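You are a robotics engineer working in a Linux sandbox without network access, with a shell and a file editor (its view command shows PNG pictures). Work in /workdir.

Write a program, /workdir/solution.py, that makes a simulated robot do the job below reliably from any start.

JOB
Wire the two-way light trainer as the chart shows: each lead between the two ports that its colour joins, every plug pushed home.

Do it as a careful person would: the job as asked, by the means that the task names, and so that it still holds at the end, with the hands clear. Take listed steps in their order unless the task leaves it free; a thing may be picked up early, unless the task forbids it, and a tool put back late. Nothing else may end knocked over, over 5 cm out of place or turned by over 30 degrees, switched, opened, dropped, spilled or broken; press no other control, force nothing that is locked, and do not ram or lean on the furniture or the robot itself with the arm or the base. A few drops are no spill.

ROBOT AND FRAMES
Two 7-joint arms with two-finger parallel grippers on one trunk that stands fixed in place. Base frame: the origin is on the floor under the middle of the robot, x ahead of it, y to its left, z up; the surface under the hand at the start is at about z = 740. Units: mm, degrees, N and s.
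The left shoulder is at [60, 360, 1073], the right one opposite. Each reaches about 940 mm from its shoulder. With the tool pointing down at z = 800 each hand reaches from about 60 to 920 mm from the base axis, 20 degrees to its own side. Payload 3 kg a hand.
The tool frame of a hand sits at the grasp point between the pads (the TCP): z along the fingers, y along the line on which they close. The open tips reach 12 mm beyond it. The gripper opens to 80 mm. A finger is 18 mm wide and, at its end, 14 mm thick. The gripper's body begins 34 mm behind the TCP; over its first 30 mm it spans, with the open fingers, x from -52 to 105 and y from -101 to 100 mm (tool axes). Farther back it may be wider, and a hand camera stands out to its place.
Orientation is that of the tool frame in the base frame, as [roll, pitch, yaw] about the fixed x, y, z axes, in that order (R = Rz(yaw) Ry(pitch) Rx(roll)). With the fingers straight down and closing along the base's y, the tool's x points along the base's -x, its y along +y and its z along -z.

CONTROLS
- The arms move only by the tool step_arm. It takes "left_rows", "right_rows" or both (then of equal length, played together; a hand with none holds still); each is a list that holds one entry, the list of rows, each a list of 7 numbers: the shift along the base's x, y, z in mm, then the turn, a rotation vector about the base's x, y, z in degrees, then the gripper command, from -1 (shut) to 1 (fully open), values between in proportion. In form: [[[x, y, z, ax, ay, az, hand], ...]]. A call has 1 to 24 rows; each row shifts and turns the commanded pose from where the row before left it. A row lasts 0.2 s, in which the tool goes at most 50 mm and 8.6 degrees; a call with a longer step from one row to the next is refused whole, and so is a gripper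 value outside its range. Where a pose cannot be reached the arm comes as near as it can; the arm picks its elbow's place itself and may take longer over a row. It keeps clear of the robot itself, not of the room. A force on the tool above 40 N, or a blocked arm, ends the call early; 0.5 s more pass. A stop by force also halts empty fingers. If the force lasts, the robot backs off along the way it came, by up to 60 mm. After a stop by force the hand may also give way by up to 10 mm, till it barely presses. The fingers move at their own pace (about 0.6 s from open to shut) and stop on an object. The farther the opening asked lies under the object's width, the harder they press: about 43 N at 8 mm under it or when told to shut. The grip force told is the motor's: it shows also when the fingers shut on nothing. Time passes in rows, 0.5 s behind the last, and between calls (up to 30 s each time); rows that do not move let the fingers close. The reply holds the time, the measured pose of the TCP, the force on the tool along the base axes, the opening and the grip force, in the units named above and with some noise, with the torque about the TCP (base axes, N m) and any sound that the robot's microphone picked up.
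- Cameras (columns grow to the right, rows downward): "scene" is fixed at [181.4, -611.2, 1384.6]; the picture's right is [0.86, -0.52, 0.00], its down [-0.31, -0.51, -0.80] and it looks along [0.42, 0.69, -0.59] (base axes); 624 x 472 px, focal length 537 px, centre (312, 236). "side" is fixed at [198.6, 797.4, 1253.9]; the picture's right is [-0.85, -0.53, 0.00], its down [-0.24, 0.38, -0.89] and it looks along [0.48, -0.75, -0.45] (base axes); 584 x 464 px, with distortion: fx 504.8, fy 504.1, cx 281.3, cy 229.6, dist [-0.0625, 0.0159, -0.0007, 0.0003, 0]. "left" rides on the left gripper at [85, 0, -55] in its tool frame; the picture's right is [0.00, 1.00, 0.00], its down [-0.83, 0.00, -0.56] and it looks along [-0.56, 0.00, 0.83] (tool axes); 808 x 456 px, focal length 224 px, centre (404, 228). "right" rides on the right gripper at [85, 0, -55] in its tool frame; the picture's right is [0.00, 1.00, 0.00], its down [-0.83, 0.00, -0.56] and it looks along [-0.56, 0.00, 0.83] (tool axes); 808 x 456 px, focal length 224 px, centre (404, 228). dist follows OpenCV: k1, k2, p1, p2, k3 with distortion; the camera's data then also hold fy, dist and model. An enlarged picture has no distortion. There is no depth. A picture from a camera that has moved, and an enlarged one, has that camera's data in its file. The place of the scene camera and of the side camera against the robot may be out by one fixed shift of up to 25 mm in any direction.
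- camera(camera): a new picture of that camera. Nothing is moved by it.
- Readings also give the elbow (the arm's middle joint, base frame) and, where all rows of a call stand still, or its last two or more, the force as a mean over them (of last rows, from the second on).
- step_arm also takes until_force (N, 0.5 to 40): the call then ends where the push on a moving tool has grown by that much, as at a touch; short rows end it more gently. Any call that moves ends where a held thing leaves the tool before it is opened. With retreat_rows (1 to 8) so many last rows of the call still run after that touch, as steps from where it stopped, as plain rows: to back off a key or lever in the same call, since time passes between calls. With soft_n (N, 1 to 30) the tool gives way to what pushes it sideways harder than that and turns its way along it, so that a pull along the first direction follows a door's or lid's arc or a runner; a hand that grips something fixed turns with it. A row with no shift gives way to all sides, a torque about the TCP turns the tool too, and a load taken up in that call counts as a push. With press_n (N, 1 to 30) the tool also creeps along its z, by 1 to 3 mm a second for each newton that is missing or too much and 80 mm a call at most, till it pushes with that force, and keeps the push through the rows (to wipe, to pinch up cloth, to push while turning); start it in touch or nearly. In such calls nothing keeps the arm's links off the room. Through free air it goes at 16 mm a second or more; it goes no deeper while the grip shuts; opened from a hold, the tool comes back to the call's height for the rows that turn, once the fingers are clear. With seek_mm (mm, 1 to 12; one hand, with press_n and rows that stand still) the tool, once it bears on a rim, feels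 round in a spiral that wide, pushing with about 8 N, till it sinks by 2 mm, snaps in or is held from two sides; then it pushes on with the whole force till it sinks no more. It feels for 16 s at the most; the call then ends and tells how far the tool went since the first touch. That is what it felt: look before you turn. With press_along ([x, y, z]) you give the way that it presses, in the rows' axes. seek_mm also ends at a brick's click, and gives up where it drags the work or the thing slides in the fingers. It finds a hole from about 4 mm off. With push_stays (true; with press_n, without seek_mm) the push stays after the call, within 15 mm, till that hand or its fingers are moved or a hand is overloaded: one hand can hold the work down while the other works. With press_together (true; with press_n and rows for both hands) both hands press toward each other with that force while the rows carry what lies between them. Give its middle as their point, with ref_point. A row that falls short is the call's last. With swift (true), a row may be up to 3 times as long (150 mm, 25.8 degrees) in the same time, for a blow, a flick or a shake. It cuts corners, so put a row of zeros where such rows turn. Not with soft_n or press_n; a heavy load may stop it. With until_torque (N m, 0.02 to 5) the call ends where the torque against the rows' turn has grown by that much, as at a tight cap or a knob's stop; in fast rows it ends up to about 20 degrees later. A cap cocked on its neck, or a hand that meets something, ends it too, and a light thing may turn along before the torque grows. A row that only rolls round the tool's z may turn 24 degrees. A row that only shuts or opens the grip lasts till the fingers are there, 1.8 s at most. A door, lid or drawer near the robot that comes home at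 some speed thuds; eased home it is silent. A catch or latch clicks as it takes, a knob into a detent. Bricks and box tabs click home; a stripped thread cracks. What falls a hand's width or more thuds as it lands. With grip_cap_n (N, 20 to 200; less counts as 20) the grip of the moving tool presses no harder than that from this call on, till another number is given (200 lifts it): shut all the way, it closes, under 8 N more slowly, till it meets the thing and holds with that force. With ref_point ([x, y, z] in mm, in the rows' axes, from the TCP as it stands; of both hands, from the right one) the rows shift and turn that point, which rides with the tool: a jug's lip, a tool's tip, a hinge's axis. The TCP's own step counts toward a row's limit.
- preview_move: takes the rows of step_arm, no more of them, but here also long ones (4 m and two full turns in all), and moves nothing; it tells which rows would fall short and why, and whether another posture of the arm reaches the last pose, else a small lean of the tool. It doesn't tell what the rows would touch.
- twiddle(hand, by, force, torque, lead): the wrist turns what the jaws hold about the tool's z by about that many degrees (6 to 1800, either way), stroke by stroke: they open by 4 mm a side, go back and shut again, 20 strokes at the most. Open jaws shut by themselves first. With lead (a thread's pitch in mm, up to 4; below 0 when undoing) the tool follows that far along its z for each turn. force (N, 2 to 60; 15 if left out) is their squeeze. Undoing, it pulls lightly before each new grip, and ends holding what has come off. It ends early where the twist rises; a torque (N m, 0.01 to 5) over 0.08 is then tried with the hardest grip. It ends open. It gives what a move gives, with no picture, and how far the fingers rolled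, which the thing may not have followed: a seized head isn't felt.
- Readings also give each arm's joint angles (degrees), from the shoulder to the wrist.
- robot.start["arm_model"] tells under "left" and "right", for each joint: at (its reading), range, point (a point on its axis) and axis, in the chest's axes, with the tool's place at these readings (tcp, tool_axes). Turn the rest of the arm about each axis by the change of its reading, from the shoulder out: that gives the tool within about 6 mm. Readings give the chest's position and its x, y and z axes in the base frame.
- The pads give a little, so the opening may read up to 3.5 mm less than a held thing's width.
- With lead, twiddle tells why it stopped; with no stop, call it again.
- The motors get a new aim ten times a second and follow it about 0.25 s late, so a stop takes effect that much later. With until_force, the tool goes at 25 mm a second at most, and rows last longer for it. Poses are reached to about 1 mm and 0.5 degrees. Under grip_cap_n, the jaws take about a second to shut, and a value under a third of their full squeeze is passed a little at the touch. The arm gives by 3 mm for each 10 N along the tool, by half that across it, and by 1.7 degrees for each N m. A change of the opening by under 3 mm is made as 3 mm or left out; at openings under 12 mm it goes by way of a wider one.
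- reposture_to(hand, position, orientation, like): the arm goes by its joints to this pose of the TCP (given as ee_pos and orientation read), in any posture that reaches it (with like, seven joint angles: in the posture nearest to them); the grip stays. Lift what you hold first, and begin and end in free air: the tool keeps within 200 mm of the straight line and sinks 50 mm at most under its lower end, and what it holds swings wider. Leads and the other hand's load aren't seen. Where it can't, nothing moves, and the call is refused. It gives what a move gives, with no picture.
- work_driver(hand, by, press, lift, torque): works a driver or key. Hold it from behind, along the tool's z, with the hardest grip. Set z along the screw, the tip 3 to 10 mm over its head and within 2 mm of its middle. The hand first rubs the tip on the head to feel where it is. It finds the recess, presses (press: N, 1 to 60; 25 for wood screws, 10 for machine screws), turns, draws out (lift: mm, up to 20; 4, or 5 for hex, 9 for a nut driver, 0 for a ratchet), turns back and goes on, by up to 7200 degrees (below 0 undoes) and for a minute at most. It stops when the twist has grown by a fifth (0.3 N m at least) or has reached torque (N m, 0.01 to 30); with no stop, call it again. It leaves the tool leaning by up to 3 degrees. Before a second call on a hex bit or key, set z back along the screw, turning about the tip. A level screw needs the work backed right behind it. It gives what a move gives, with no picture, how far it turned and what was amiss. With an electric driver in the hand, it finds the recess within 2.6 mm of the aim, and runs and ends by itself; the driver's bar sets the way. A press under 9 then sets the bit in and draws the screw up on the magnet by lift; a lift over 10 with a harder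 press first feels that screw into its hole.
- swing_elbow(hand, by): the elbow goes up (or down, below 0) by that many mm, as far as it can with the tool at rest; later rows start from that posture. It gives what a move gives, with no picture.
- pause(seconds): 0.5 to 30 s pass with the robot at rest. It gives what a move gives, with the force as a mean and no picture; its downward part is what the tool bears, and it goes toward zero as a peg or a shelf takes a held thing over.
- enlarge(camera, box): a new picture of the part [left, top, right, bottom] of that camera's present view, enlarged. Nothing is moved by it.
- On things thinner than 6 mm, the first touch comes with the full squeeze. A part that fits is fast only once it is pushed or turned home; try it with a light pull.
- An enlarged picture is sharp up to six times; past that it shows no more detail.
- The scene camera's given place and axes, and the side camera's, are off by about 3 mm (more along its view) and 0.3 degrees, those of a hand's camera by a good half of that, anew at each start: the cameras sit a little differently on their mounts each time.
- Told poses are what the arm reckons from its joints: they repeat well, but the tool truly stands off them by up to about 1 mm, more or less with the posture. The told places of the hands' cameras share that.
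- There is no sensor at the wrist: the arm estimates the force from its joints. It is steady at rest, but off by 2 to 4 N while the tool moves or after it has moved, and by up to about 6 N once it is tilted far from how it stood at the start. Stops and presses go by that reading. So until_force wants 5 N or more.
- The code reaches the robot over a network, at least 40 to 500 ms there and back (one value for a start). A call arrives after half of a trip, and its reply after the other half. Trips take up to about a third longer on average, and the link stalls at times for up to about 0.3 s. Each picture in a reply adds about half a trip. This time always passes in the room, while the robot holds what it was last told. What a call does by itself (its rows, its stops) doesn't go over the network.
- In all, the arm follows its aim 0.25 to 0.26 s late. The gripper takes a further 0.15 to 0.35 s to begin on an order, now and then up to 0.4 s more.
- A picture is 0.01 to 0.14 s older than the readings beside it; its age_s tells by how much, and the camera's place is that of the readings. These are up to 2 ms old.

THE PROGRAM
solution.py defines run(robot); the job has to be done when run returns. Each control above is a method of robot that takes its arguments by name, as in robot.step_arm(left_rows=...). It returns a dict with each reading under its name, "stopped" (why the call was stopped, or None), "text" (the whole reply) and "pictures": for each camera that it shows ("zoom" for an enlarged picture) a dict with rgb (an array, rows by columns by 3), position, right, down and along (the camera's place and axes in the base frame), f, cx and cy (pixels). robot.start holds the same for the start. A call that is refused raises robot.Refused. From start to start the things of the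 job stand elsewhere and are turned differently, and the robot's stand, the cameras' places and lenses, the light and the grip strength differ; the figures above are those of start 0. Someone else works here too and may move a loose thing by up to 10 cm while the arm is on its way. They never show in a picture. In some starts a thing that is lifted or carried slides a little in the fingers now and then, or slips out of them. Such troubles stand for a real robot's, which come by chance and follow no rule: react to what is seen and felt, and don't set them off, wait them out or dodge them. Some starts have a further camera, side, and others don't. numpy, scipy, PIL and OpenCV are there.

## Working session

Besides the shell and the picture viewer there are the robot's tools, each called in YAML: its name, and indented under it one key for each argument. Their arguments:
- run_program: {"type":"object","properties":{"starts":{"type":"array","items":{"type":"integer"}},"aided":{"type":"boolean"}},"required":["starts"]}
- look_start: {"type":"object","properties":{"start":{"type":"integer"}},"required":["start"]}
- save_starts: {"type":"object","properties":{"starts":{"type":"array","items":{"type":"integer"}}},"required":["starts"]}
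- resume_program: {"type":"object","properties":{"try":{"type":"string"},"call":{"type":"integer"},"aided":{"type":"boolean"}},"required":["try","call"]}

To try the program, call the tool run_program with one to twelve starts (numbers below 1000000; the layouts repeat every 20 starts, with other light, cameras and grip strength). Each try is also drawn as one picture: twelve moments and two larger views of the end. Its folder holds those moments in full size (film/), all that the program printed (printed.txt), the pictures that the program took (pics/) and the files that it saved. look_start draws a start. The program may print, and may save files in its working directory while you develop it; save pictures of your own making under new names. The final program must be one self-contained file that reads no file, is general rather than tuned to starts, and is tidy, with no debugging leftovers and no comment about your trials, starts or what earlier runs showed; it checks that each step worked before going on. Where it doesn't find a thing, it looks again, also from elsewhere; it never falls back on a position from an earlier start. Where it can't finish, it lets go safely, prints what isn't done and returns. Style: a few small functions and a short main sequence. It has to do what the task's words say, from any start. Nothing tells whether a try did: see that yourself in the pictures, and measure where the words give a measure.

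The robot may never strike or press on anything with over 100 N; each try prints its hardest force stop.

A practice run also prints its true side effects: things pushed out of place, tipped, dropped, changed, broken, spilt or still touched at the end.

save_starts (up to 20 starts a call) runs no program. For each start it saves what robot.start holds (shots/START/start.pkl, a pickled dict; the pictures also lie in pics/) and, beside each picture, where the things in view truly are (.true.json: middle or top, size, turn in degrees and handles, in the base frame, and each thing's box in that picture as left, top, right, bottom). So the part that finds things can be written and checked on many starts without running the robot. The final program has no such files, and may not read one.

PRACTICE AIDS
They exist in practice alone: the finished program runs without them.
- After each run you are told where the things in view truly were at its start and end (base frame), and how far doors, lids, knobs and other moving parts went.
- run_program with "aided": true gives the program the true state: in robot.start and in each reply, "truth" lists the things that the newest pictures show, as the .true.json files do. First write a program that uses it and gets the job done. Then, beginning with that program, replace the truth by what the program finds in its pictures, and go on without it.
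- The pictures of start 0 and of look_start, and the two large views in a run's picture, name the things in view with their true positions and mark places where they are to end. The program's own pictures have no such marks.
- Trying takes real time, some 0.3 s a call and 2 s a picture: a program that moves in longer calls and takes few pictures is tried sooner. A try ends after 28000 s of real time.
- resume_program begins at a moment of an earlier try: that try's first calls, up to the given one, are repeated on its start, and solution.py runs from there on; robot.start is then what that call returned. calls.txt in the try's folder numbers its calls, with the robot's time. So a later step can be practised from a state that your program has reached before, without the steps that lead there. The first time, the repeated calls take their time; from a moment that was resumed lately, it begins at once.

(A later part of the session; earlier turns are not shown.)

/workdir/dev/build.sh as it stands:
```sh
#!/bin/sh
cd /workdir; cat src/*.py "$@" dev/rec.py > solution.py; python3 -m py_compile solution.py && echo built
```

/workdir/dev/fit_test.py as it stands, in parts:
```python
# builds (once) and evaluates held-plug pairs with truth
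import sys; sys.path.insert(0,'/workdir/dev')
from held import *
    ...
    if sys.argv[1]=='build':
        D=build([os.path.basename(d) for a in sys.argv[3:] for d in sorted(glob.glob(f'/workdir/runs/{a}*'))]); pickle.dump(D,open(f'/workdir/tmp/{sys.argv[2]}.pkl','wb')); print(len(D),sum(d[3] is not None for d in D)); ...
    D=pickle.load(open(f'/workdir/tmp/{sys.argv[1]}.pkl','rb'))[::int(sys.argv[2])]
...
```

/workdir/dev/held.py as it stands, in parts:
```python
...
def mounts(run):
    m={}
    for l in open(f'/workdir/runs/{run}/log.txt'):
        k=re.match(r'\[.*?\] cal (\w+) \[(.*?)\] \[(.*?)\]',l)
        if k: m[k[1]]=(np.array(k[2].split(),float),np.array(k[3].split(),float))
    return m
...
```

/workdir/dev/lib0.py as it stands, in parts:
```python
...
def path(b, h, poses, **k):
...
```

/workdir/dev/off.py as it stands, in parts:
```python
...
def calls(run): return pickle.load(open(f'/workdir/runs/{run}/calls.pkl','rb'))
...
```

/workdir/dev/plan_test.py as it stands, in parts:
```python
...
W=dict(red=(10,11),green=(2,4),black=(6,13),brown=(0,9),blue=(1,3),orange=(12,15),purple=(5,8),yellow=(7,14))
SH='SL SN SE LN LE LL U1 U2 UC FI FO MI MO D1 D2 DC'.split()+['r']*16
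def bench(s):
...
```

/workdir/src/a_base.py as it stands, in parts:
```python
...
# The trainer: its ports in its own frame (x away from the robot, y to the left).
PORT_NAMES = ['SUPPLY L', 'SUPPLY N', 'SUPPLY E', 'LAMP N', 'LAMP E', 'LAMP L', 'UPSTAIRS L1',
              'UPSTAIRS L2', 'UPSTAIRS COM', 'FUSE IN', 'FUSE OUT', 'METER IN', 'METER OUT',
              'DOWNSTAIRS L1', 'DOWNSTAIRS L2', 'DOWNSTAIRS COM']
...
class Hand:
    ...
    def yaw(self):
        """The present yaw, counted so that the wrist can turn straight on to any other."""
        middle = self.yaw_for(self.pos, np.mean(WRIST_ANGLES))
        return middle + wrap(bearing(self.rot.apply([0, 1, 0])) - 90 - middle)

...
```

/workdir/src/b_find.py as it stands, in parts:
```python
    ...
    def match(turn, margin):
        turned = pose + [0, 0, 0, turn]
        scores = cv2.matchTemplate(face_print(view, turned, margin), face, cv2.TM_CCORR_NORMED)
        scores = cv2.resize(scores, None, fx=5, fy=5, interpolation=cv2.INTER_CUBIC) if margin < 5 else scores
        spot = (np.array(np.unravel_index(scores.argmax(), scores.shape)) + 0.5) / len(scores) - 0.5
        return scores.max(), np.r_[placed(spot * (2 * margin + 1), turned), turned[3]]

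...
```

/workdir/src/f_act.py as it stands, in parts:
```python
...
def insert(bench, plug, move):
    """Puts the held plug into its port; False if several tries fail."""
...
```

```bash
cd /workdir && cat src/b_find.py src/c_plug.py
```

```text
# ---------------------------------------------------------------- the trainer

def find_discs(view, low, high, z):
    """Middles of the dark discs of a port's size on the level z."""
    grey = view.from_above(low, high, z).mean(axis=2)
    seen = ndimage.minimum_filter(np.isfinite(grey), 23)
    grey = np.nan_to_num(grey)
    radius = np.hypot(*np.mgrid[-12:13, -12:13])
    mask = ((radius > 3.5) & (radius < 11.5)).astype(np.float32)
    pattern = np.clip((radius - PORT_RADIUS) / 2, -0.5, 0.5)
    pattern = ((pattern - np.average(pattern, weights=mask)) * mask).astype(np.float32)
    mean = cv2.filter2D(grey, -1, mask / mask.sum())
    spread = np.maximum(cv2.filter2D(grey ** 2, -1, mask / mask.sum()) - mean ** 2, 0)
    spread += 4 + (0.05 * mean) ** 2
    score = seen * cv2.filter2D(grey, -1, pattern) / np.sqrt(spread * mask.sum() * (pattern ** 2).sum())
    return np.argwhere((score == ndimage.maximum_filter(score, 11)) & (score > 0.6)) + np.asarray(low)


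def match_ports(spots, scales=(0.97, 1.03), max_turn=1.0, slack=4.0):
    """The best fit of the port pattern to the spots: score, middle, and scale and turn as one number."""
    model, found = PORTS @ [1, 1j], spots @ [1, 1j]
    a, b = np.nonzero(np.triu(np.abs(model[:, None] - model) > 100))
    i, j = np.nonzero(~np.eye(len(found), dtype=bool))
    ratio = (found[j] - found[i])[:, None] / (model[b] - model[a])
    pair, ports = np.nonzero((np.abs(ratio) > scales[0]) & (np.abs(ratio) < scales[1])
                             & (np.abs(np.angle(ratio)) < max_turn))
    if not len(pair):
        return 0, None, None
    ratio = ratio[pair, ports]
    middle = found[i[pair]] - ratio * model[a[ports]]
    laid = middle[:, None] + ratio[:, None] * model
    miss = cKDTree(spots).query(np.stack([laid.real, laid.imag], axis=-1))[0] / np.abs(ratio)[:, None]
    score = (1 - np.minimum(miss / slack, 1) ** 2).sum(axis=1)
    best = score.argmax()
    return score[best], middle[best], ratio[best]


def measure_port(view, place):
    """The pixel of the middle of the port that lies within 3 mm of `place`; None if it is hidden."""
    angles = np.linspace(0, 2 * np.pi, 36, endpoint=False)
    spokes = np.c_[np.cos(angles), np.sin(angles), 0 * angles]
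    radii = np.arange(3.5, 11.6, 0.2)
    place = np.array(place, float)
    for _ in range(2):
        grey = view.sample(place + spokes[:, None] * radii[:, None]).mean(axis=2)
        rise = ndimage.gaussian_filter1d(np.log(np.nan_to_num(grey, nan=0) + 10), 2, axis=1, order=1)
        peak = rise[:, 1:-1].argmax(axis=1) + 1
        before, top, after = (rise[np.arange(len(peak)), peak + k] for k in (-1, 0, 1))
        edge = radii[peak] + 0.1 * np.clip((before - after) / (before - 2 * top + after - 1e-9), -1, 1)
        clear = (top > 0.025) & np.isfinite(grey).all(axis=1)
        if clear.sum() < 20:
            return None
        fit = least_squares(lambda q: (spokes[:, :2] @ q[:2] + q[2] - edge)[clear], [0, 0, PORT_RADIUS],
                            loss='cauchy', f_scale=0.2)
        place[:2] += fit.x[:2]
    if (np.abs(fit.fun) < 0.35).sum() < 22 or abs(fit.x[2] - PORT_RADIUS) > 0.6:
        return None
    return view.project(place)


def sight_ports(view, pose):
    """Which ports the view shows, and at which pixels."""
    pixels = {i: measure_port(view, place) for i, place in enumerate(placed(PORTS, pose))}
    seen = [i for i, pixel in pixels.items() if pixel is not None]
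    return seen, np.array([pixels[i] for i in seen]).reshape(-1, 2)


def search_trainer(view, z):
    """The trainer's rough pose, from anywhere in the view; None if it is not there."""
    low, high = view.origin[:2] - 450, view.origin[:2] + 450
    score, middle, ratio = match_ports(find_discs(view, low, high, z))
    return np.array([middle.real, middle.imag, z, np.angle(ratio)]) if score > 7.5 else None


def calibrate(sightings, pose):
    """One camera's mounting error and the trainer's pose, from views taken from several sides."""
    def misses(q):
        out = [q[:3] / 6, q[3:6] / 0.6, [(q[8] - pose[2]) / 15]]
        for view, seen, pixels in sightings:
            places = placed(PORTS, q[6:])[seen]
            out.append((View(view.picture, q[:6], False).on_level(pixels, q[8]) - places)[:, :2].ravel())
        return np.concatenate(out)

    fit = least_squares(misses, np.r_[np.zeros(6), pose], loss='soft_l1')
    return fit.x[:6], fit.x[6:], np.std(fit.fun[7:])


def face_print(view, pose, margin=0):
    """The lines and letters on the trainer's face as a map in its frame, if it stood at that pose."""
    grid = np.mgrid[[slice(low - margin, high + margin + 1) for low, high in FACE]].transpose(1, 2, 0)
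    grey = np.log(view.sample(placed(grid, pose)).mean(axis=2) + 15)
    return np.clip(np.nan_to_num(cv2.GaussianBlur(grey, (0, 0), 2.5) - cv2.GaussianBlur(grey, (0, 0), 0.8)), -0.1, 0.1)


def follow_trainer(view, face, pose, reach):
    """The trainer's pose within `reach` mm of that one, by the print on its face; None if it is not seen there."""
    def match(turn, margin):
        turned = pose + [0, 0, 0, turn]
        scores = cv2.matchTemplate(face_print(view, turned, margin), face, cv2.TM_CCORR_NORMED)
        scores = cv2.resize(scores, None, fx=5, fy=5, interpolation=cv2.INTER_CUBIC) if margin < 5 else scores
        spot = (np.array(np.unravel_index(scores.argmax(), scores.shape)) + 0.5) / len(scores) - 0.5
        return scores.max(), np.r_[placed(spot * (2 * margin + 1), turned), turned[3]]

    for margin, turns in ((reach, lattice((reach / 250, 0.015))), (4, lattice((0.012, 0.002)))):
        score, pose = max((match(turn, margin) for turn in turns[:, 0]), key=lambda found: found[0])
    dlog('follow', pose, score)
    return pose if score > 0.14 else None


def panel_white(view, pose):
    """The colour that the trainer's face has in this camera."""
    return np.nanmedian(view.sample(placed(lattice((90, 6), (150, 6)), pose)), axis=0)


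# ---------------------------------------------------------------- the racks and the chart

def find_rack(view, near):
    """The pose of the wooden rack that lies near that point; None if there is none."""
    warmth = np.log(cv2.GaussianBlur(view.rgb, (0, 0), 1) + 8) @ np.float32([1, 0, -1])
    along = np.linspace(-0.9, 0.9, 10)
    rim = np.array([p for end in (-1, 1) for t in along for p in ((t, end), (end, t))])
    outward = np.trunc(rim)
    best = np.array([near[0], near[1], 0.0])
    for gap, ranges in ((7, ((130, 6), (100, 6), (0.4, 0.04))), (3, ((6, 1), (6, 1), (0.04, 0.008))),
                        (1.5, ((1.5, 0.25), (1.5, 0.25), (0.008, 0.002)))):
        trials = best + lattice(*ranges)
        steps = 0
        for side in (-1, 1):
            points = (rim * RACK_SIZE / 2 + side * gap * outward) @ [1, 1j]
            points = (trials[:, :2] @ [1, 1j])[:, None] + np.exp(1j * trials[:, 2:]) * points
            steps = steps - side * view.sample(at_height(np.dstack([points.real, points.imag]), near[2]), warmth)
        score = np.clip(np.nan_to_num(steps), -0.2, 0.6).mean(axis=1)
        best = trials[score.argmax()]
    dlog('rack', best, score.max())
    return np.array([best[0], best[1], near[2], best[2]]) if score.max() > 0.17 else None


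def plug_colour(view, foot):
    """The colour of the plug that stands with its foot there."""
    points = foot + lattice((2, 2), (2, 2), (10, 2)) + 18 * UP
    return np.nanmedian(view.sample(points), axis=0)


def chart_dots(pose):
    """The chart's dots in the base frame, for the place of their middle and the sheet's three angles."""
    flat = CHART_SCALE * np.c_[0 * PORTS[:, 0], PORTS[:, 1], PORTS[:, 0]]
    return pose[:3] + Rot.from_euler('ZYX', pose[3:], degrees=True).apply(flat)


def find_chart(view, guess):
    """The chart's pose and the tints of its dots.  The tints are None unless every dot is seen."""
    pitch = view.f / np.linalg.norm(guess - view.origin) * CHART_SCALE  # pixels for a mm of the trainer
    radius = 6.5 * pitch
    ink = cv2.GaussianBlur(np.log(view.rgb.min(axis=2) + 10), (0, 0), 1)
    ink = cv2.morphologyEx(ink, cv2.MORPH_CLOSE,
                           cv2.getStructuringElement(cv2.MORPH_ELLIPSE, (2 * int(0.6 * radius) + 1,) * 2))
    blob = cv2.GaussianBlur(ink, (0, 0), 1.2 * radius) - cv2.GaussianBlur(ink, (0, 0), 0.6 * radius)
    spots = np.argwhere((blob == ndimage.maximum_filter(blob, int(2 * radius))) & (blob > 0.1)) + 0.5
    score, middle, ratio = match_ports(spots, (0.7 * pitch, 1.4 * pitch), max_turn=0.3, slack=14)
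    if score < 11:
        return None, None
    laid, spots = middle + ratio * (PORTS @ [1, 1j]), spots[:, ::-1]
    pixels, pose = np.c_[laid.imag, laid.real], np.r_[guess, 0, 30, 0]
    for _ in range(2):
        found = spots[cKDTree(spots).query(pixels)[1]]
        pose = least_squares(lambda q: (view.project(chart_dots(q)) - found).ravel(), pose, loss='soft_l1').x
        pixels = view.project(chart_dots(pose))
    dlog('chart', score, pose, np.abs(pixels - found).max())
    if np.abs(pixels - found).max() > 0.4 * radius:
        return pose, None
    colours = np.median(view.read(pixels[:, None] + lattice((0.4, 0.2), (0.4, 0.2)) * radius), axis=1)
    paper = np.percentile(view.read(pixels[:, None] + lattice((3, 0.5), (3, 0.5)) * radius), 75, axis=1)
    return pose, tint(colours, paper)


def pair_up(tints):
    """Pairs the chart's dots by colour; None if that is in doubt."""
    apart = np.linalg.norm(tints[:, None] - tints, axis=-1) + 99 * np.eye(len(tints))
    mate = apart.argmin(axis=1)
    if (mate[mate] != np.arange(len(mate))).any():
        return None
    return [(dot, int(other)) for dot, other in enumerate(mate) if dot < other]


# ---------------------------------------------------------------- a plug's pose from its outline

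PIN = 18.0          # the pin's length; a plug's foot is where the pin leaves its barrel
BARREL = 32.0
GRIP_HEIGHT = 29.0  # the grasp point above the foot
PIVOT = np.array([0.0, 0.0, 6.0])  # about where a plug swings between the pads, in the hand's frame


def contour(start, end, count):
    """Points of a plug's outline and their neighbours, as (height above foot, radius, angle)."""
    steps = (np.arange(count)[:, None] + 0.5) / count
    points = np.stack([np.add(start, np.subtract(end, start) * (steps + k * 0.01)) for k in (0, 1)])
    return np.concatenate([points, points * [1, 1, -1]], axis=1)


FOOT_LINE = np.concatenate([contour((0, 6, 0), (0, 6, 86), 9), contour((0, 6, 86), (4, 6, 86), 3),
                            contour((6, 5.5, 86), (13, 5.5, 86), 5)], axis=1)
SIDE_LINE = contour((13, 5.5, 86), (28, 5.5, 86), 8)
PORT_LINE = contour((0, PORT_RADIUS, 0), (0, PORT_RADIUS, 110), 11)
TIP_LINE = np.concatenate([contour((-18, 0.6, 0), (-18, 0.6, 32), 1), contour((-18, 0.6, 32), (-16, 2, 32), 2),
                           contour((-16, 2, 32), (-16, 2, 88), 3), contour((-16, 2, 88), (-14, 2, 88), 2)], axis=1)
PIN_LINE = contour((-15, 2, 88), (-11, 2, 88), 4)
PAST_LINE = contour((-23, 2, 88), (-19.5, 2, 88), 4)
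STILL = (0, 1)


def edge_map(view, blur):
    """Per pixel, the tensor of the colour contrast across any direction."""
    grey = view.rgb.mean(axis=2)
    smooth = cv2.GaussianBlur(2.2 * view.rgb - 1.2 * grey[..., None], (0, 0), blur)
    level = cv2.GaussianBlur(grey, (0, 0), 6 * blur)[..., None] + 25
    down, right = (g * blur / level for g in np.gradient(smooth, axis=(0, 1)))
    return np.dstack([(right * right).mean(axis=2), (right * down).mean(axis=2), (down * down).mean(axis=2)])


def still_edges(views, blur):
    """The edges that all the views have in common."""
    maps = np.array([edge_map(view, blur) for view in views])
    weakest = (maps[..., 0] + maps[..., 2]).argmin(axis=0)
    return np.take_along_axis(maps, weakest[None, ..., None], axis=0)[0]


def trace(view, line, foot, axis):
    """Pixels and normals of an outline for plugs with the given feet and axes."""
    foot, axis = np.broadcast_arrays(foot, axis)
    across = unit(np.cross(axis, view.origin - foot))
    frame = np.stack([axis, np.cross(across, axis), across], axis=-2)
    height, radius, angle = line.reshape(-1, 3).T
    local = np.c_[height, radius * np.cos(np.radians(angle)), radius * np.sin(np.radians(angle))]
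    pixels, beside = np.split(view.project(foot[..., None, :] + local @ frame), 2, axis=-2)
    return pixels, unit(beside - pixels)[..., ::-1] * [1, -1]


def edge_strength(view, edges, line, foot, axis, half=0.08):
    """For each point of an outline, how well it lies on an edge: 0 to 1, and a half at the contrast `half`."""
    pixels, normals = trace(view, line, foot, axis)
    xx, xy, yy = np.moveaxis(np.nan_to_num(view.read(pixels, edges)), -1, 0)
    nx, ny = np.moveaxis(normals, -1, 0)
    contrast = np.sqrt(np.maximum(xx * nx * nx + 2 * xy * nx * ny + yy * ny * ny, 0))
    return contrast / (contrast + half)


def edge_score(view, edges, line, foot, axis):
    return edge_strength(view, edges, line, foot, axis).mean(axis=-1)


def find_standing_plug(view, foot):
    """Foot, axis and quality of the plug that stands near that place."""
    edges = edge_map(view, 1.8)
    q = np.zeros(4)
    for ranges in (((7, 0.4), (7, 0.4), STILL, STILL), ((0.8, 0.2), (0.8, 0.2), (0.09, 0.015), (0.09, 0.015))):
        trials = q + lattice(*ranges)
        feet, axes = foot + at_height(trials[:, :2], 0), unit(at_height(trials[:, 2:], 1))
        score = edge_score(view, edges, FOOT_LINE, feet, axes) + 0.3 * edge_score(view, edges, SIDE_LINE, feet, axes)
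        best = score.argmax()
        q = trials[best]
    return feet[best], axes[best], score[best] / 1.3


def seat_gap(view, port):
    """How far the foot of the plug in that port stands above it; None if the view does not show that."""
    edges = edge_map(view, 1.0)
    places = port + at_height(lattice((1.6, 0.2), (1.6, 0.2)), 0)
    gaps = np.arange(-0.4, 9, 0.2)
    rim = edge_score(view, edges, PORT_LINE, places, UP)
    foot = edge_score(view, edges, FOOT_LINE, places + gaps[:, None, None] * UP, UP)
    gap, place = np.unravel_index((foot + rim).argmax(), foot.shape)
    dlog('gap', gaps[gap], foot[gap, place], rim[place], places[place] - port)
    return gaps[gap] if min(foot[gap, place], rim[place]) > 0.42 else None


def swung(swing):
    """In a hand's frame: the axis of a plug whose tip is swung towards the camera, and its side that faces it."""
    cos, sin = np.cos(np.radians(swing)), np.sin(np.radians(swing))
    return np.stack([-sin, 0 * sin, -cos], axis=-1), np.stack([cos, 0 * sin, -sin], axis=-1)


class HeldPlugFit:
    """Fits a plug's pose between the fingers, in the hand's frame, given where it was last known to be.

    The views are of the same part of the hand's picture, so the plug stands still in them.
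    A pose is the nearest point of the foot's rim, which the picture pins best (across the view,
    along it and along the closing line), the swing and a small lean towards one finger.
    """

    def __init__(self, views, foot, swing):
        self.view = views[-1]
        self.coarse, self.fine = still_edges(views, 2.2), still_edges(views, 1.2)
        self.each = [edge_map(view, 1.2) for view in views]
        axis, front = swung(swing)
        self.arm = (PIVOT - foot) @ axis
        self.pivot, self.rim = foot + self.arm * axis, foot + 6 * front
        sight = unit(self.rim - self.view.origin)
        self.shifts = np.array([unit(np.cross([0, 1, 0], sight)), sight, [0, 1, 0]])
        self.best = np.array([0, 0, 0, swing, 0.0])
        self.quality = self.fit_barrel()
        self.pin_quality = self.fit_pin()
        self.fit_distance()
        self.foot, axis = self.pose(self.best)
        self.tip, self.swing = self.foot - PIN * axis, self.best[3]

    def pose(self, q):
        axis, front = swung(q[..., 3])
        return self.rim + q[..., :3] @ self.shifts - 6 * front, unit(axis + np.radians(q[..., 4:]) * [0, 1, 0])

    def oddness(self, foot, axis):
        """How unlikely a pose is: a plug swings between the pads easily, but seldom slides."""
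        slide = ((self.pivot - foot) * axis).sum(axis=-1) - self.arm
        aside = np.cross(self.pivot - foot, axis)[..., 1]
        return np.log1p(slide ** 2) + 1.5 * np.log1p((aside / 2.5) ** 2)

    def improve(self, score, *ranges):
        return self.choose(score, self.best + lattice(*ranges))

    def choose(self, score, trials):
        scores = score(*self.pose(trials))
        self.best = trials[scores.argmax()]
        return scores.max()

    def outline(self, edges, doubt=0.0):
        return lambda foot, axis: edge_score(self.view, edges, FOOT_LINE, foot, axis) - doubt * self.oddness(foot, axis)

    def fit_barrel(self):
        trials = lattice((16, 0.4), (21, 3), (1.6, 0.4), (16, 8), STILL)
        reach = self.rim + trials[:, :3] @ self.shifts - self.pivot
        length = np.maximum(np.hypot(reach[:, 0], reach[:, 2]), 6)
        trials[:, 3] += np.degrees(np.arctan2(reach[:, 0], reach[:, 2]) - np.arcsin(6 / length))
        self.choose(self.outline(self.coarse, 0.008), trials[(abs(length - self.arm) < 14) & (abs(trials[:, 3] - 10) < 56)])
        self.improve(self.outline(self.coarse, 0.008), (0.6, 0.2), (4, 1), (0.4, 0.2), (9, 3), (2, 2))
        return self.improve(self.outline(self.fine), (0.2, 0.05), (2, 0.5), (0.2, 0.05), (2, 2), STILL)

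    def fit_pin(self):
        def score(foot, axis):
            tip, side, past = (np.array([edge_strength(self.view, edges, line, foot, axis, 0.03) for edges in self.each])
                               for line in (TIP_LINE, PIN_LINE, PAST_LINE))
            common = np.sqrt(tip.mean(axis=0) * tip.min(axis=0)).mean(axis=-1)
            ends = side.mean(axis=0).mean(axis=-1) - past.min(axis=0).mean(axis=-1)
            return common + 0.4 * ends + 0.5 * self.outline(self.coarse, 0.04)(foot, axis)

        self.improve(score, STILL, STILL, STILL, (20, 0.5), (3, 0.75))
        self.improve(self.outline(self.fine), (0.3, 0.05), (1, 0.5), (0.3, 0.05), STILL, STILL)
        return self.improve(score, STILL, STILL, STILL, (2, 0.25), (1, 0.25))

    def fit_distance(self):
        """The barrel's width tells its distance only roughly, so the likelier pose along the line of sight is taken."""
        steps = np.arange(-8, 8.01, 0.1)
        trials = self.best + steps[:, None] * np.r_[unit(self.shifts @ (self.pose(self.best)[0] - self.view.origin)), 0, 0]
        self.choose(lambda foot, axis: -self.oddness(foot, axis) - (steps / 3.5) ** 2, trials)
```

```bash
cd /workdir && cat src/d_plan.py src/e_survey.py
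```

```text
# ---------------------------------------------------------------- planning a lead's walk

LEANS = np.array([4.0, 11.0, 18.0, 24.0, -4.0, -11.0])
LEAN_COSTS = np.array([0.0, 0.3, 1.0, 3.0, 0.3, 0.9])
NOSE = np.array([115.0, 0.0, -62.0])  # the camera's outer end, over which an arch can hook
HULL = np.array([(-52, y, -34) for y in (-50, 50)] + [(x, y, -34) for x in (-35, 35) for y in (-101, 101)]
                + [(108, y, z) for y in (-28, 28) for z in (-34, -75)], float)
RUN_UP = 40.0     # a standing plug is approached from this far behind, and left that way
MAX_SPAN = 196.0  # the farthest that a lead's plugs may stand apart
NO_WAY = 200.0    # the cost of a lead that cannot be brought to its ports
SUPPLY = {port for port, name in enumerate(PORT_NAMES) if name.startswith('SUPPLY')}

Move = namedtuple('Move', 'hand source target anchor pick_yaw place_yaw lean swing twist')


class Lead:
    """The two ports that a lead is to join, and the holes that its plugs are in."""

    def __init__(self, ports, holes, colour):
        self.ports, self.holes, self.colour = frozenset(ports), frozenset(holes), colour
        self.name = ' - '.join(PORT_NAMES[port] for port in ports)
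        self.twist = 0.0


class Bench:
    """What is known of the work.  Its holes are the trainer's ports, then those of the racks."""

    def __init__(self, hands, trainer, face, racks, chart, leads):
        self.hands, self.trainer, self.face = hands, trainer, face
        self.racks, self.chart, self.leads = racks, chart, leads
        self.failures = []  # hand, hole and yaw of each stance that did not work

    @property
    def holes(self):
        return np.concatenate([placed(PORTS, self.trainer)] + [placed(RACK_HOLES, rack) for rack in self.racks])

    def track(self, view, reach=15):
        """Takes the trainer's pose from the view; False if it is not seen within `reach` mm of where it was."""
        pose = follow_trainer(view, self.face, self.trainer, reach)
        if pose is not None:
            self.trainer = pose
        return pose is not None


def strain(value, easy, limit):
    """A cost that is 0 up to `easy`, 1 at `limit`, and steep beyond it."""
    part = np.maximum((value - easy) / (limit - easy), 0)
    return part ** 2 + 100 * np.maximum(part - 1, 0)


def ramp(value, none, full):
    return np.clip((value - none) / (full - none), 0, 1)


def arch(ends):
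    """Points along a lead that stands between two holes."""
    part = np.linspace(0.08, 0.92, 9)[:, None]
    rise = 0.88 * np.sqrt(max(112 ** 2 - ((ends[1] - ends[0]) ** 2).sum() / 4, 0))
    return ends[0] + part * (ends[1] - ends[0]) + (47 + 2 * rise * np.sqrt(part * (1 - part))) * UP


def route(start, goal, anchor, swing, count):
    """Places of a plug's foot on its way round the other plug, as high as the lead allows."""
    first, last = (np.linalg.norm((end - anchor)[:2]) for end in (start, goal))
    middle = np.interp(abs(swing), [40, 110], [min(first, last), 62])
    time = np.linspace(0, 1, count)
    turned = np.interp(time, [0.1, 0.9], [0, 1])
    radius = np.interp(time, [0, 0.35, 0.65, 1], [first, middle, middle, last])
    points = anchor + radius[:, None] * heading(bearing(start - anchor) + swing * turned)
    slack = np.sqrt(np.maximum(170 ** 2 - radius ** 2, 0))
    least = np.interp(time, [0, 0.2, 1], [start[2], goal[2], goal[2]]) + PIN + 14
    points[:, 2] = np.maximum(anchor[2] + np.minimum(slack, 95), least)
    return points, turned


class Planner:
    """Weighs the ways to move one lead among the others, which stand where they are or as `layout` has them."""

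    def __init__(self, bench, lead, layout=None):
        self.bench, self.hands, self.holes = bench, bench.hands, bench.holes
        layout = dict(zip(bench.leads, layout or [other.holes for other in bench.leads]))
        self.start = layout.pop(lead)
        others = [sorted(holes) for holes in layout.values()]
        self.free = set(range(len(PORTS))).difference(*others)
        self.plugs = self.holes[sum(others, [])]
        self.arches = np.array([arch(self.holes[pair]) for pair in others if len(pair) == 2])
        self.chart_axes = Rot.from_euler('ZYX', bench.chart[3:], degrees=True).as_matrix()
        self.stances = {}

    def gaps_to_arches(self, points):
        """How far each point of each arch lies from the points: sideways, and above them."""
        offset = self.arches - points[..., None, None, :]
        return np.hypot(offset[..., 0], offset[..., 1]), offset[..., 2]

    def pose_cost(self, hand, points, yaws, leans):
        """What the arm's reach, the chart's nearness and arches at the camera cost."""
        axes = tool_axes(yaws, leans)
        hull = (points[..., None, :] + HULL @ axes - self.bench.chart[:3]) @ self.chart_axes
        chart_gap = np.maximum(-hull[..., 0], np.abs(hull[..., 1]) - CHART_HALF_WIDTH).min(axis=-1)
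        gap, above = self.gaps_to_arches(points + NOSE @ axes)
        hooking = (ramp(gap, 65, 25) * ramp(above, -10, 20)).max(axis=-1).sum(axis=-1)
        return strain(hand.stretch(points, axes[..., 2, :]), 672, MAX_STRETCH) + strain(chart_gap, 25, 5) + 4 * hooking

    def stance(self, hand, hole):
        """The hand's possible yaws at a hole, and their costs for each lean."""
        if (hand, hole) not in self.stances:
            foot = self.holes[hole]
            yaws = hand.yaw_for(foot, WRIST_ANGLES)
            back, grasp = -heading(yaws), foot + GRIP_HEIGHT * UP
            cost = np.max([self.pose_cost(hand, grasp + part * RUN_UP * (back + 0.75 * UP), yaws, LEANS[:, None])
                           for part in (0, 0.5, 1)], axis=0)
            behind, aside = back @ (self.plugs - foot).T, np.abs(heading(yaws + 90) @ (self.plugs - foot).T)
            finger_gap = np.hypot(np.maximum(np.abs(behind) - 10, 0), np.maximum(aside - 26, 0)) - 6
            under = (behind > -58) & (behind < 114) & (aside < np.where(behind > 41, 34, 107))
            head_room = 18 + foot[2] - self.plugs[:, 2] + behind * np.tan(np.radians(LEANS))[:, None, None]
            cost += (1.5 * strain(finger_gap, 12, 2) + strain(np.where(under, head_room, 99), 10, -2)).sum(axis=-1)
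            sight_gap = self.gaps_to_arches(grasp + np.array([25, 45, 65])[:, None, None] * back)[0].min(axis=(0, -1))
            cost += 3 * ramp(self.gaps_to_arches(foot)[0].min(axis=-1), 30, 15).sum()
            cost += 1.5 * ramp(sight_gap, 35, 5).sum(axis=-1) + 0.3 * strain(np.abs(WRIST_ANGLES + 45), 125, 151)
            for failed_hand, failed_hole, yaw in self.bench.failures:
                cost += 4 * ramp(np.abs(yaws - yaw), 50, 0) * ((failed_hand, failed_hole) == (hand, hole))
            self.stances[hand, hole] = yaws, cost
        return self.stances[hand, hole]

    def stance_towards(self, hand, hole, anchor):
        """The same where the lead runs to `anchor`, and the lead's direction as each yaw counts it."""
        yaws, cost = self.stance(hand, hole)
        askew = wrap(bearing(self.holes[anchor] - self.holes[hole]) - yaws)
        return yaws, cost + 2.5 * strain(np.abs(askew), 15, 98), yaws + askew

    def route_cost(self, points):
        """What it costs to carry a plug along these points past the other leads."""
        tips = points - PIN * UP
        gap, above = self.gaps_to_arches(tips)
        crossing = ramp(gap.min(axis=-1), 35, 5) * (0.7 + 3 * ramp(above[..., 0], 10, 30))
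        offset = self.plugs - tips[:, None]
        grazing = ramp(offset[..., 2], -62, -50) * strain(np.hypot(offset[..., 0], offset[..., 1]), 28, 14)
        return crossing.max(axis=0).sum() + grazing.max()

    def move(self, hand, source, target, anchor, twist):
        """The cheapest way for this hand to take a plug from one hole to another: cost, move."""
        pick_yaws, pick_cost, pick_arch = self.stance_towards(hand, source, anchor)
        place_yaws, place_cost, place_arch = self.stance_towards(hand, target, anchor)
        swings, turns = np.round(place_arch - pick_arch[:, None], 3), place_yaws - pick_yaws[:, None]
        twists = (twist + 2 * swings - turns) * (anchor < len(PORTS))  # a plug spins freely in a rack
        ends = (pick_cost[:, :, None] + place_cost[:, None, :] + LEAN_COSTS[:, None, None]
                + 3 * strain(np.abs(twists), 60, 360) + np.abs(swings) / 400)
        best = (np.inf, None)
        for swing in np.unique(swings[ends.min(axis=0) < 40]):
            costs = np.where(swings == swing, ends, np.inf)
            lean, pick, place = np.unravel_index(np.argsort(costs, axis=None)[:10], costs.shape)
            points, turned = route(*self.holes[[source, target, anchor]], swing, 25)
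            yaws = pick_yaws[pick, None] + turns[pick, place, None] * turned[2:-2:2]
            way = self.pose_cost(hand, points[2:-2:2] + GRIP_HEIGHT * UP, yaws, LEANS[lean, None]).max(axis=1)
            costs = costs[lean, pick, place] + way + self.route_cost(points)
            k = costs.argmin()
            if costs[k] < best[0]:
                best = costs[k], Move(hand, source, target, anchor, pick_yaws[pick[k]], place_yaws[place[k]],
                                      LEANS[lean[k]], swing, twists[pick[k], place[k]])
        return best

    def walk(self, goal, twist):
        """The cheapest way to bring the lead to those ports, through free ports if need be: cost, moves."""
        done, ticket = set(), itertools.count()
        queue = [(0.0, next(ticket), 0.0, self.start, twist, [])]
        while queue and goal <= self.free:
            _, _, spent, state, twist, moves = heapq.heappop(queue)
            if state == goal:
                return spent, moves
            if state in done:
                continue
            done.add(state)
            for (source, anchor), target in itertools.product(itertools.permutations(state), self.free - state):
                span = np.linalg.norm((self.holes[target] - self.holes[anchor])[:2])
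                after = frozenset((anchor, target))
                if not 60 < span < MAX_SPAN or after <= SUPPLY or after in done:
                    continue
                cost, move = min((self.move(hand, source, target, anchor, twist) for hand in self.hands),
                                 key=lambda option: option[0])
                if cost < 40:
                    cost += spent + 4 + 5 * strain(span, 155, MAX_SPAN)
                    heapq.heappush(queue, (cost + 4 * len(goal - after), next(ticket), cost, after,
                                           move.twist, moves + [move]))
        return NO_WAY, []


def bridged(lead, other):
    """The ports of a lead that lie under the other one's arch."""
    line = arch(at_height(PORTS[sorted(other.ports)], 0))[:, :2]
    return [port for port in lead.ports if np.linalg.norm(line - PORTS[port], axis=1).min() < 15]


def reorderings(order):
    for task, place in itertools.product(order, range(len(order))):
        rest = [other for other in order if other is not task]
        yield rest[:place] + [task] + rest[place:]


def interleavings(order):
    """Where two leads bridge each other's ports: orders in which one waits, half done, till the other is in."""
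    yield order
    for (first, second), spare in itertools.product(itertools.permutations(order, 2), range(len(PORTS))):
        ports = bridged(first[0], second[0]) if bridged(second[0], first[0]) else []
        for port in ports:
            if 60 < np.linalg.norm(PORTS[spare] - PORTS[port]) < 175 and not {port, spare} <= SUPPLY:
                rest = [task for task in order if task not in (first, second)]
                place = min(order.index(first), order.index(second))
                yield rest[:place] + [(first[0], frozenset((port, spare))), second, first] + rest[place:]


def best_order(bench):
    """The tasks, each a lead and two ports for it, in the order in which the leads are least in each other's way."""
    @functools.lru_cache(None)
    def walk(lead, goal, layout, twist):
        return Planner(bench, lead, layout).walk(goal, twist)

    def total(order):
        layout, twists, spent = {lead: lead.holes for lead in bench.leads}, {}, 0
        for lead, goal in order:
            cost, moves = walk(lead, goal, tuple(layout.values()), twists.get(lead, 0.0))
            layout[lead], twists[lead], spent = goal, moves[-1].twist if moves else 0.0, spent + cost
        return spent

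    order = sorted(((lead, lead.ports) for lead in bench.leads), key=lambda task: -total([task]))
    while True:
        better = min(reorderings(order), key=total)
        if total(better) > total(order) - 0.3:
            dlog('order', total(order), total(min(interleavings(order), key=total)))
            return min(interleavings(order), key=total)
        order = better


# ---------------------------------------------------------------- the survey

def park(hand):
    spot = np.array([430.0, hand.side * 430.0, 1060.0])
    if np.linalg.norm(hand.pos - spot) > 20:
        hand.travel(spot, 0.0)


def call_up(bench, hand):
    """Gets the other hand out of this one's way."""
    for other in bench.hands:
        if other is not hand:
            park(other)


def glimpse_trainer(robot, hands):
    """The trainer's rough pose, from where the hands are or from higher up."""
    def views():
        for hand in hands:
            yield View(robot.start['pictures'][hand.name])
        for x, hand in itertools.product((480.0, 620.0), hands):
            hand.travel(np.array([x, hand.side * 120.0, 1080.0]), 0.0, 10.0)
            yield hand.look()
            park(hand)

    for view in views():
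        pose = search_trainer(view, TABLE_Z + PANEL_HEIGHT)
        if pose is not None:
            return pose
    raise Trouble('the trainer was not found')


def measure_trainer(hand, pose):
    """Looks at the trainer from several sides, which gives how the camera sits, its pose and the print on its face."""
    target = pose[:3] + [-20, 45 * hand.side, 0]
    sightings = []
    for turn, lean in ((0, -18), (50, 15), (110, -5), (165, 18)):
        dtag('cal')
        view = hand.look_from(target, -hand.side * turn, lean, 250, 330)
        rough = search_trainer(view, pose[2])
        if rough is not None:
            sightings.append((view, *sight_ports(view, rough)))
            hand.white = panel_white(view, rough)
    sightings = [sighting for sighting in sightings if len(sighting[1]) >= 6]
    if len(sightings) < 3:
        raise Trouble('the trainer was not seen clearly')
    hand.mount, pose, error = calibrate(sightings, pose)
    dlog('cal', hand.name, hand.mount, pose, error, [len(s[1]) for s in sightings])
    if error > 0.8:
        raise Trouble('the views of the trainer do not agree')
    return pose, [face_print(View(view.picture, hand.mount), pose) for view, _, _ in sightings]


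def survey_rack(hand, trainer):
    """The pose of the rack on this hand's side, and the tint of each of its leads."""
    near = trainer[:3] + [40, 300 * hand.side, RACK_HEIGHT - PANEL_HEIGHT]
    for distance in (320, 420, 320, 360):
        dtag('rack')
        view = hand.look_from(near, -hand.side * 90, 20, distance, 300)
        rack = find_rack(view, near)
        if rack is not None and (np.abs(rack[:2] - near[:2]) < (90, 45)).all():
            colours = [plug_colour(view, foot) for foot in placed(RACK_HOLES, rack)]
            return rack, tint(np.reshape(colours, (-1, 2, 3)).mean(axis=1), hand.white)
        near = near if rack is None else rack[:3]
    raise Trouble('the %s rack was not found' % hand.name)


def read_chart(hand, trainer):
    """The chart's pose, the pairs of ports that it joins, and each pair's tint."""
    pose = None
    for aside, yaw, lean in ((0, 0, -27), (-110, 0, -20), (110, -20, -24), (0, 20, -24), (0, 0, -33)):
        dtag('chart')
        guess = trainer[:3] + [310, aside, 50] if pose is None else pose[:3]
        pose, tints = find_chart(hand.look_from(guess, yaw, lean, 400, 480 if pose is None else 360), guess)
        pairs = None if tints is None else pair_up(tints)
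        if pairs:
            return pose, pairs, np.array([tints[list(pair)].mean(axis=0) for pair in pairs])
    raise Trouble('the chart could not be read')


def survey(robot, hands):
    trainer = glimpse_trainer(robot, hands)
    prints, racks, tints = [], [], []
    park(hands[1])
    for hand in hands:
        pose, seen = measure_trainer(hand, trainer)
        trainer, prints = (pose if hand is hands[0] else (trainer + pose) / 2), prints + seen
        if hand is hands[0]:
            chart, pairs, inks = read_chart(hand, trainer)
        rack, rack_tints = survey_rack(hand, trainer)
        racks.append(rack)
        tints.extend(rack_tints)
        park(hand)
    apart = np.linalg.norm(inks[:, None] - np.array(tints), axis=-1)
    leads = [Lead(pairs[pair], (len(PORTS) + 2 * row, len(PORTS) + 2 * row + 1), tints[row])
             for pair, row in zip(*linear_sum_assignment(apart ** 2))]
    dlog('leads', np.array([(min(lead.holes) - 16) // 2 for lead in leads]), pairs, apart[linear_sum_assignment(apart ** 2)])
    return Bench(hands, trainer, np.median(prints, axis=0), racks, chart, leads)


def look_again(bench):
    """Finds the trainer and the racks anew."""
    for side, hand in enumerate(bench.hands):
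        call_up(bench, hand)
        dtag('again')
        bench.track(hand.look_from(bench.trainer[:3], 0, 5, 330, 420), 120)
        bench.racks[side] = survey_rack(hand, bench.trainer)[0]
```

```bash
cd /workdir && cat > dev/summ.py <<'EOF'
# compact per-move summary of runs; only odd moves unless -a
import sys,re; sys.path.insert(0,'/workdir/dev')
from off import *
SH='SL SN SE LN LE LL U1 U2 UC FI FO MI MO D1 D2 DC'.split()+['r']*16
def short(n): return {'SUPPLY L':'brn','SUPPLY N':'blu','SUPPLY E':'grn','LAMP L':'pur','UPSTAIRS L1':'blk','UPSTAIRS L2':'yel','FUSE OUT':'red','METER OUT':'ora'}.get(n.split(' - ')[0],n)
ALL='-a' in sys.argv
for run in [os.path.basename(d) for a in sys.argv[1:] if a!='-a' for d in sorted(glob.glob(f'/workdir/runs/{a}*' if len(a)==3 else f'/workdir/runs/{a}'),key=lambda d:int(d.split('start')[1]))]:
    rows=[]; C=calls(run); tail=[]
    for l in open(f'/workdir/runs/{run}/log.txt'):
        m=re.match(r'\[(\d+) ([\d.]+)\] (\S+) ?(.*)',l)
        if not m: continue
        i,t,k,r=m.groups(); n=[float(x) for x in re.findall(r'-?\d+\.?\d*',r)]; add=''; odd=True
        if k=='MOVE':
            q=re.match(r'(.*) (left|right) \[(.*?)\] \[(.*?)\]',r); h=[int(x) for x in q[3].split()]
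            rows.append([f"{i} {short(q[1])} {q[2][0]} {SH[h[0]]}>{SH[h[1]]} {[int(float(x)) for x in q[4].split()][:4]}".replace(', ',','),False,0]); continue
        elif k=='stand' and (np.hypot(*n[:2])>4 or n[5]<.45): add=f' stand{n[:2]}q{n[5]}'
        elif k=='grip' and not 10<n[0]<12: add=f' grip{n[0]}'
        elif k=='fit':
            bad=r[0]=='F' or abs(n[0])>6 or np.linalg.norm(n[1:4])>4
            add=f' f({n[0]:.0f}°,{np.linalg.norm(n[1:4]):.0f}mm,q{n[4]:.2f}'+('' if r[0]=='T' else '!')+')' if bad or ALL else ''; odd=r[0]=='F' or abs(n[0])>10
        elif k=='port' and (r[0]=='F' or np.hypot(*n[:2])>2): add=' noport' if r[0]=='F' else f' port{np.hypot(*n[:2]):.0f}'; odd=False
        elif k=='follow' and n[-1]<.25: add=f' follow{n[-1]}'
        elif k=='enter' and n[0]<=1: add=f' MISS{n[0]:.1f}'
        elif k=='push':
            w=r.split(); g=w[1]; sn=w[-1]=='True'; ok=(g!='none' and float(g)<.9) or (g=='none' and sn)
            add=f' p{n[0]:.0f}/{g[:3] if g!="none" else "-"}'+('s' if sn else '')+('' if ok else 'x'); odd=False; rows[-1][2]+=not ok
        elif k=='note' and r.startswith('caught'): add=f' caught@{i}[{n[0]:.0f},{n[1]:.0f},{n[2]:.0f}]'
        elif k=='note' and r.startswith('upright'): add=f' UPRIGHT{n[0]:.0f}'
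        elif k=='straight': add=' str'; odd=False
        elif k=='audit':
            d=eval(r); tail.append(f'audit@{i} '+' '.join(f'{SH[p]}{v}'.replace(', ',',') for p,v in sorted(d.items()) if len(v)<2 or max(v)>.7))
        elif k=='!!' and 'the force on the tool changed by as much' in r: continue
        elif k in('!!','note'): add=f' <{i} {r[:70]}>'
        elif k=='Traceback': add=' EXC'
        if add:
            if not rows: rows.append(['survey',False,0])
            rows[-1][0]+=add; rows[-1][1]|=odd
    print('==',run,len(rows),'moves, wiggled',sum(r[2]>0 for r in rows),f't={t}',*[f'[{i} {c[3]} {c[2]["heard"]}]' for i,c in enumerate(C) if c[2].get('heard') not in(None,'snap') and not(c[3]=='pull' and c[2]['heard']=='pop')])
    for r in rows:
        if ALL or r[1] or r[2]>1: print(' ',r[0])
    for r in tail: print(' ',r)
EOF
dev/build.sh; cp -r src old/src_022
```

```text
built
```

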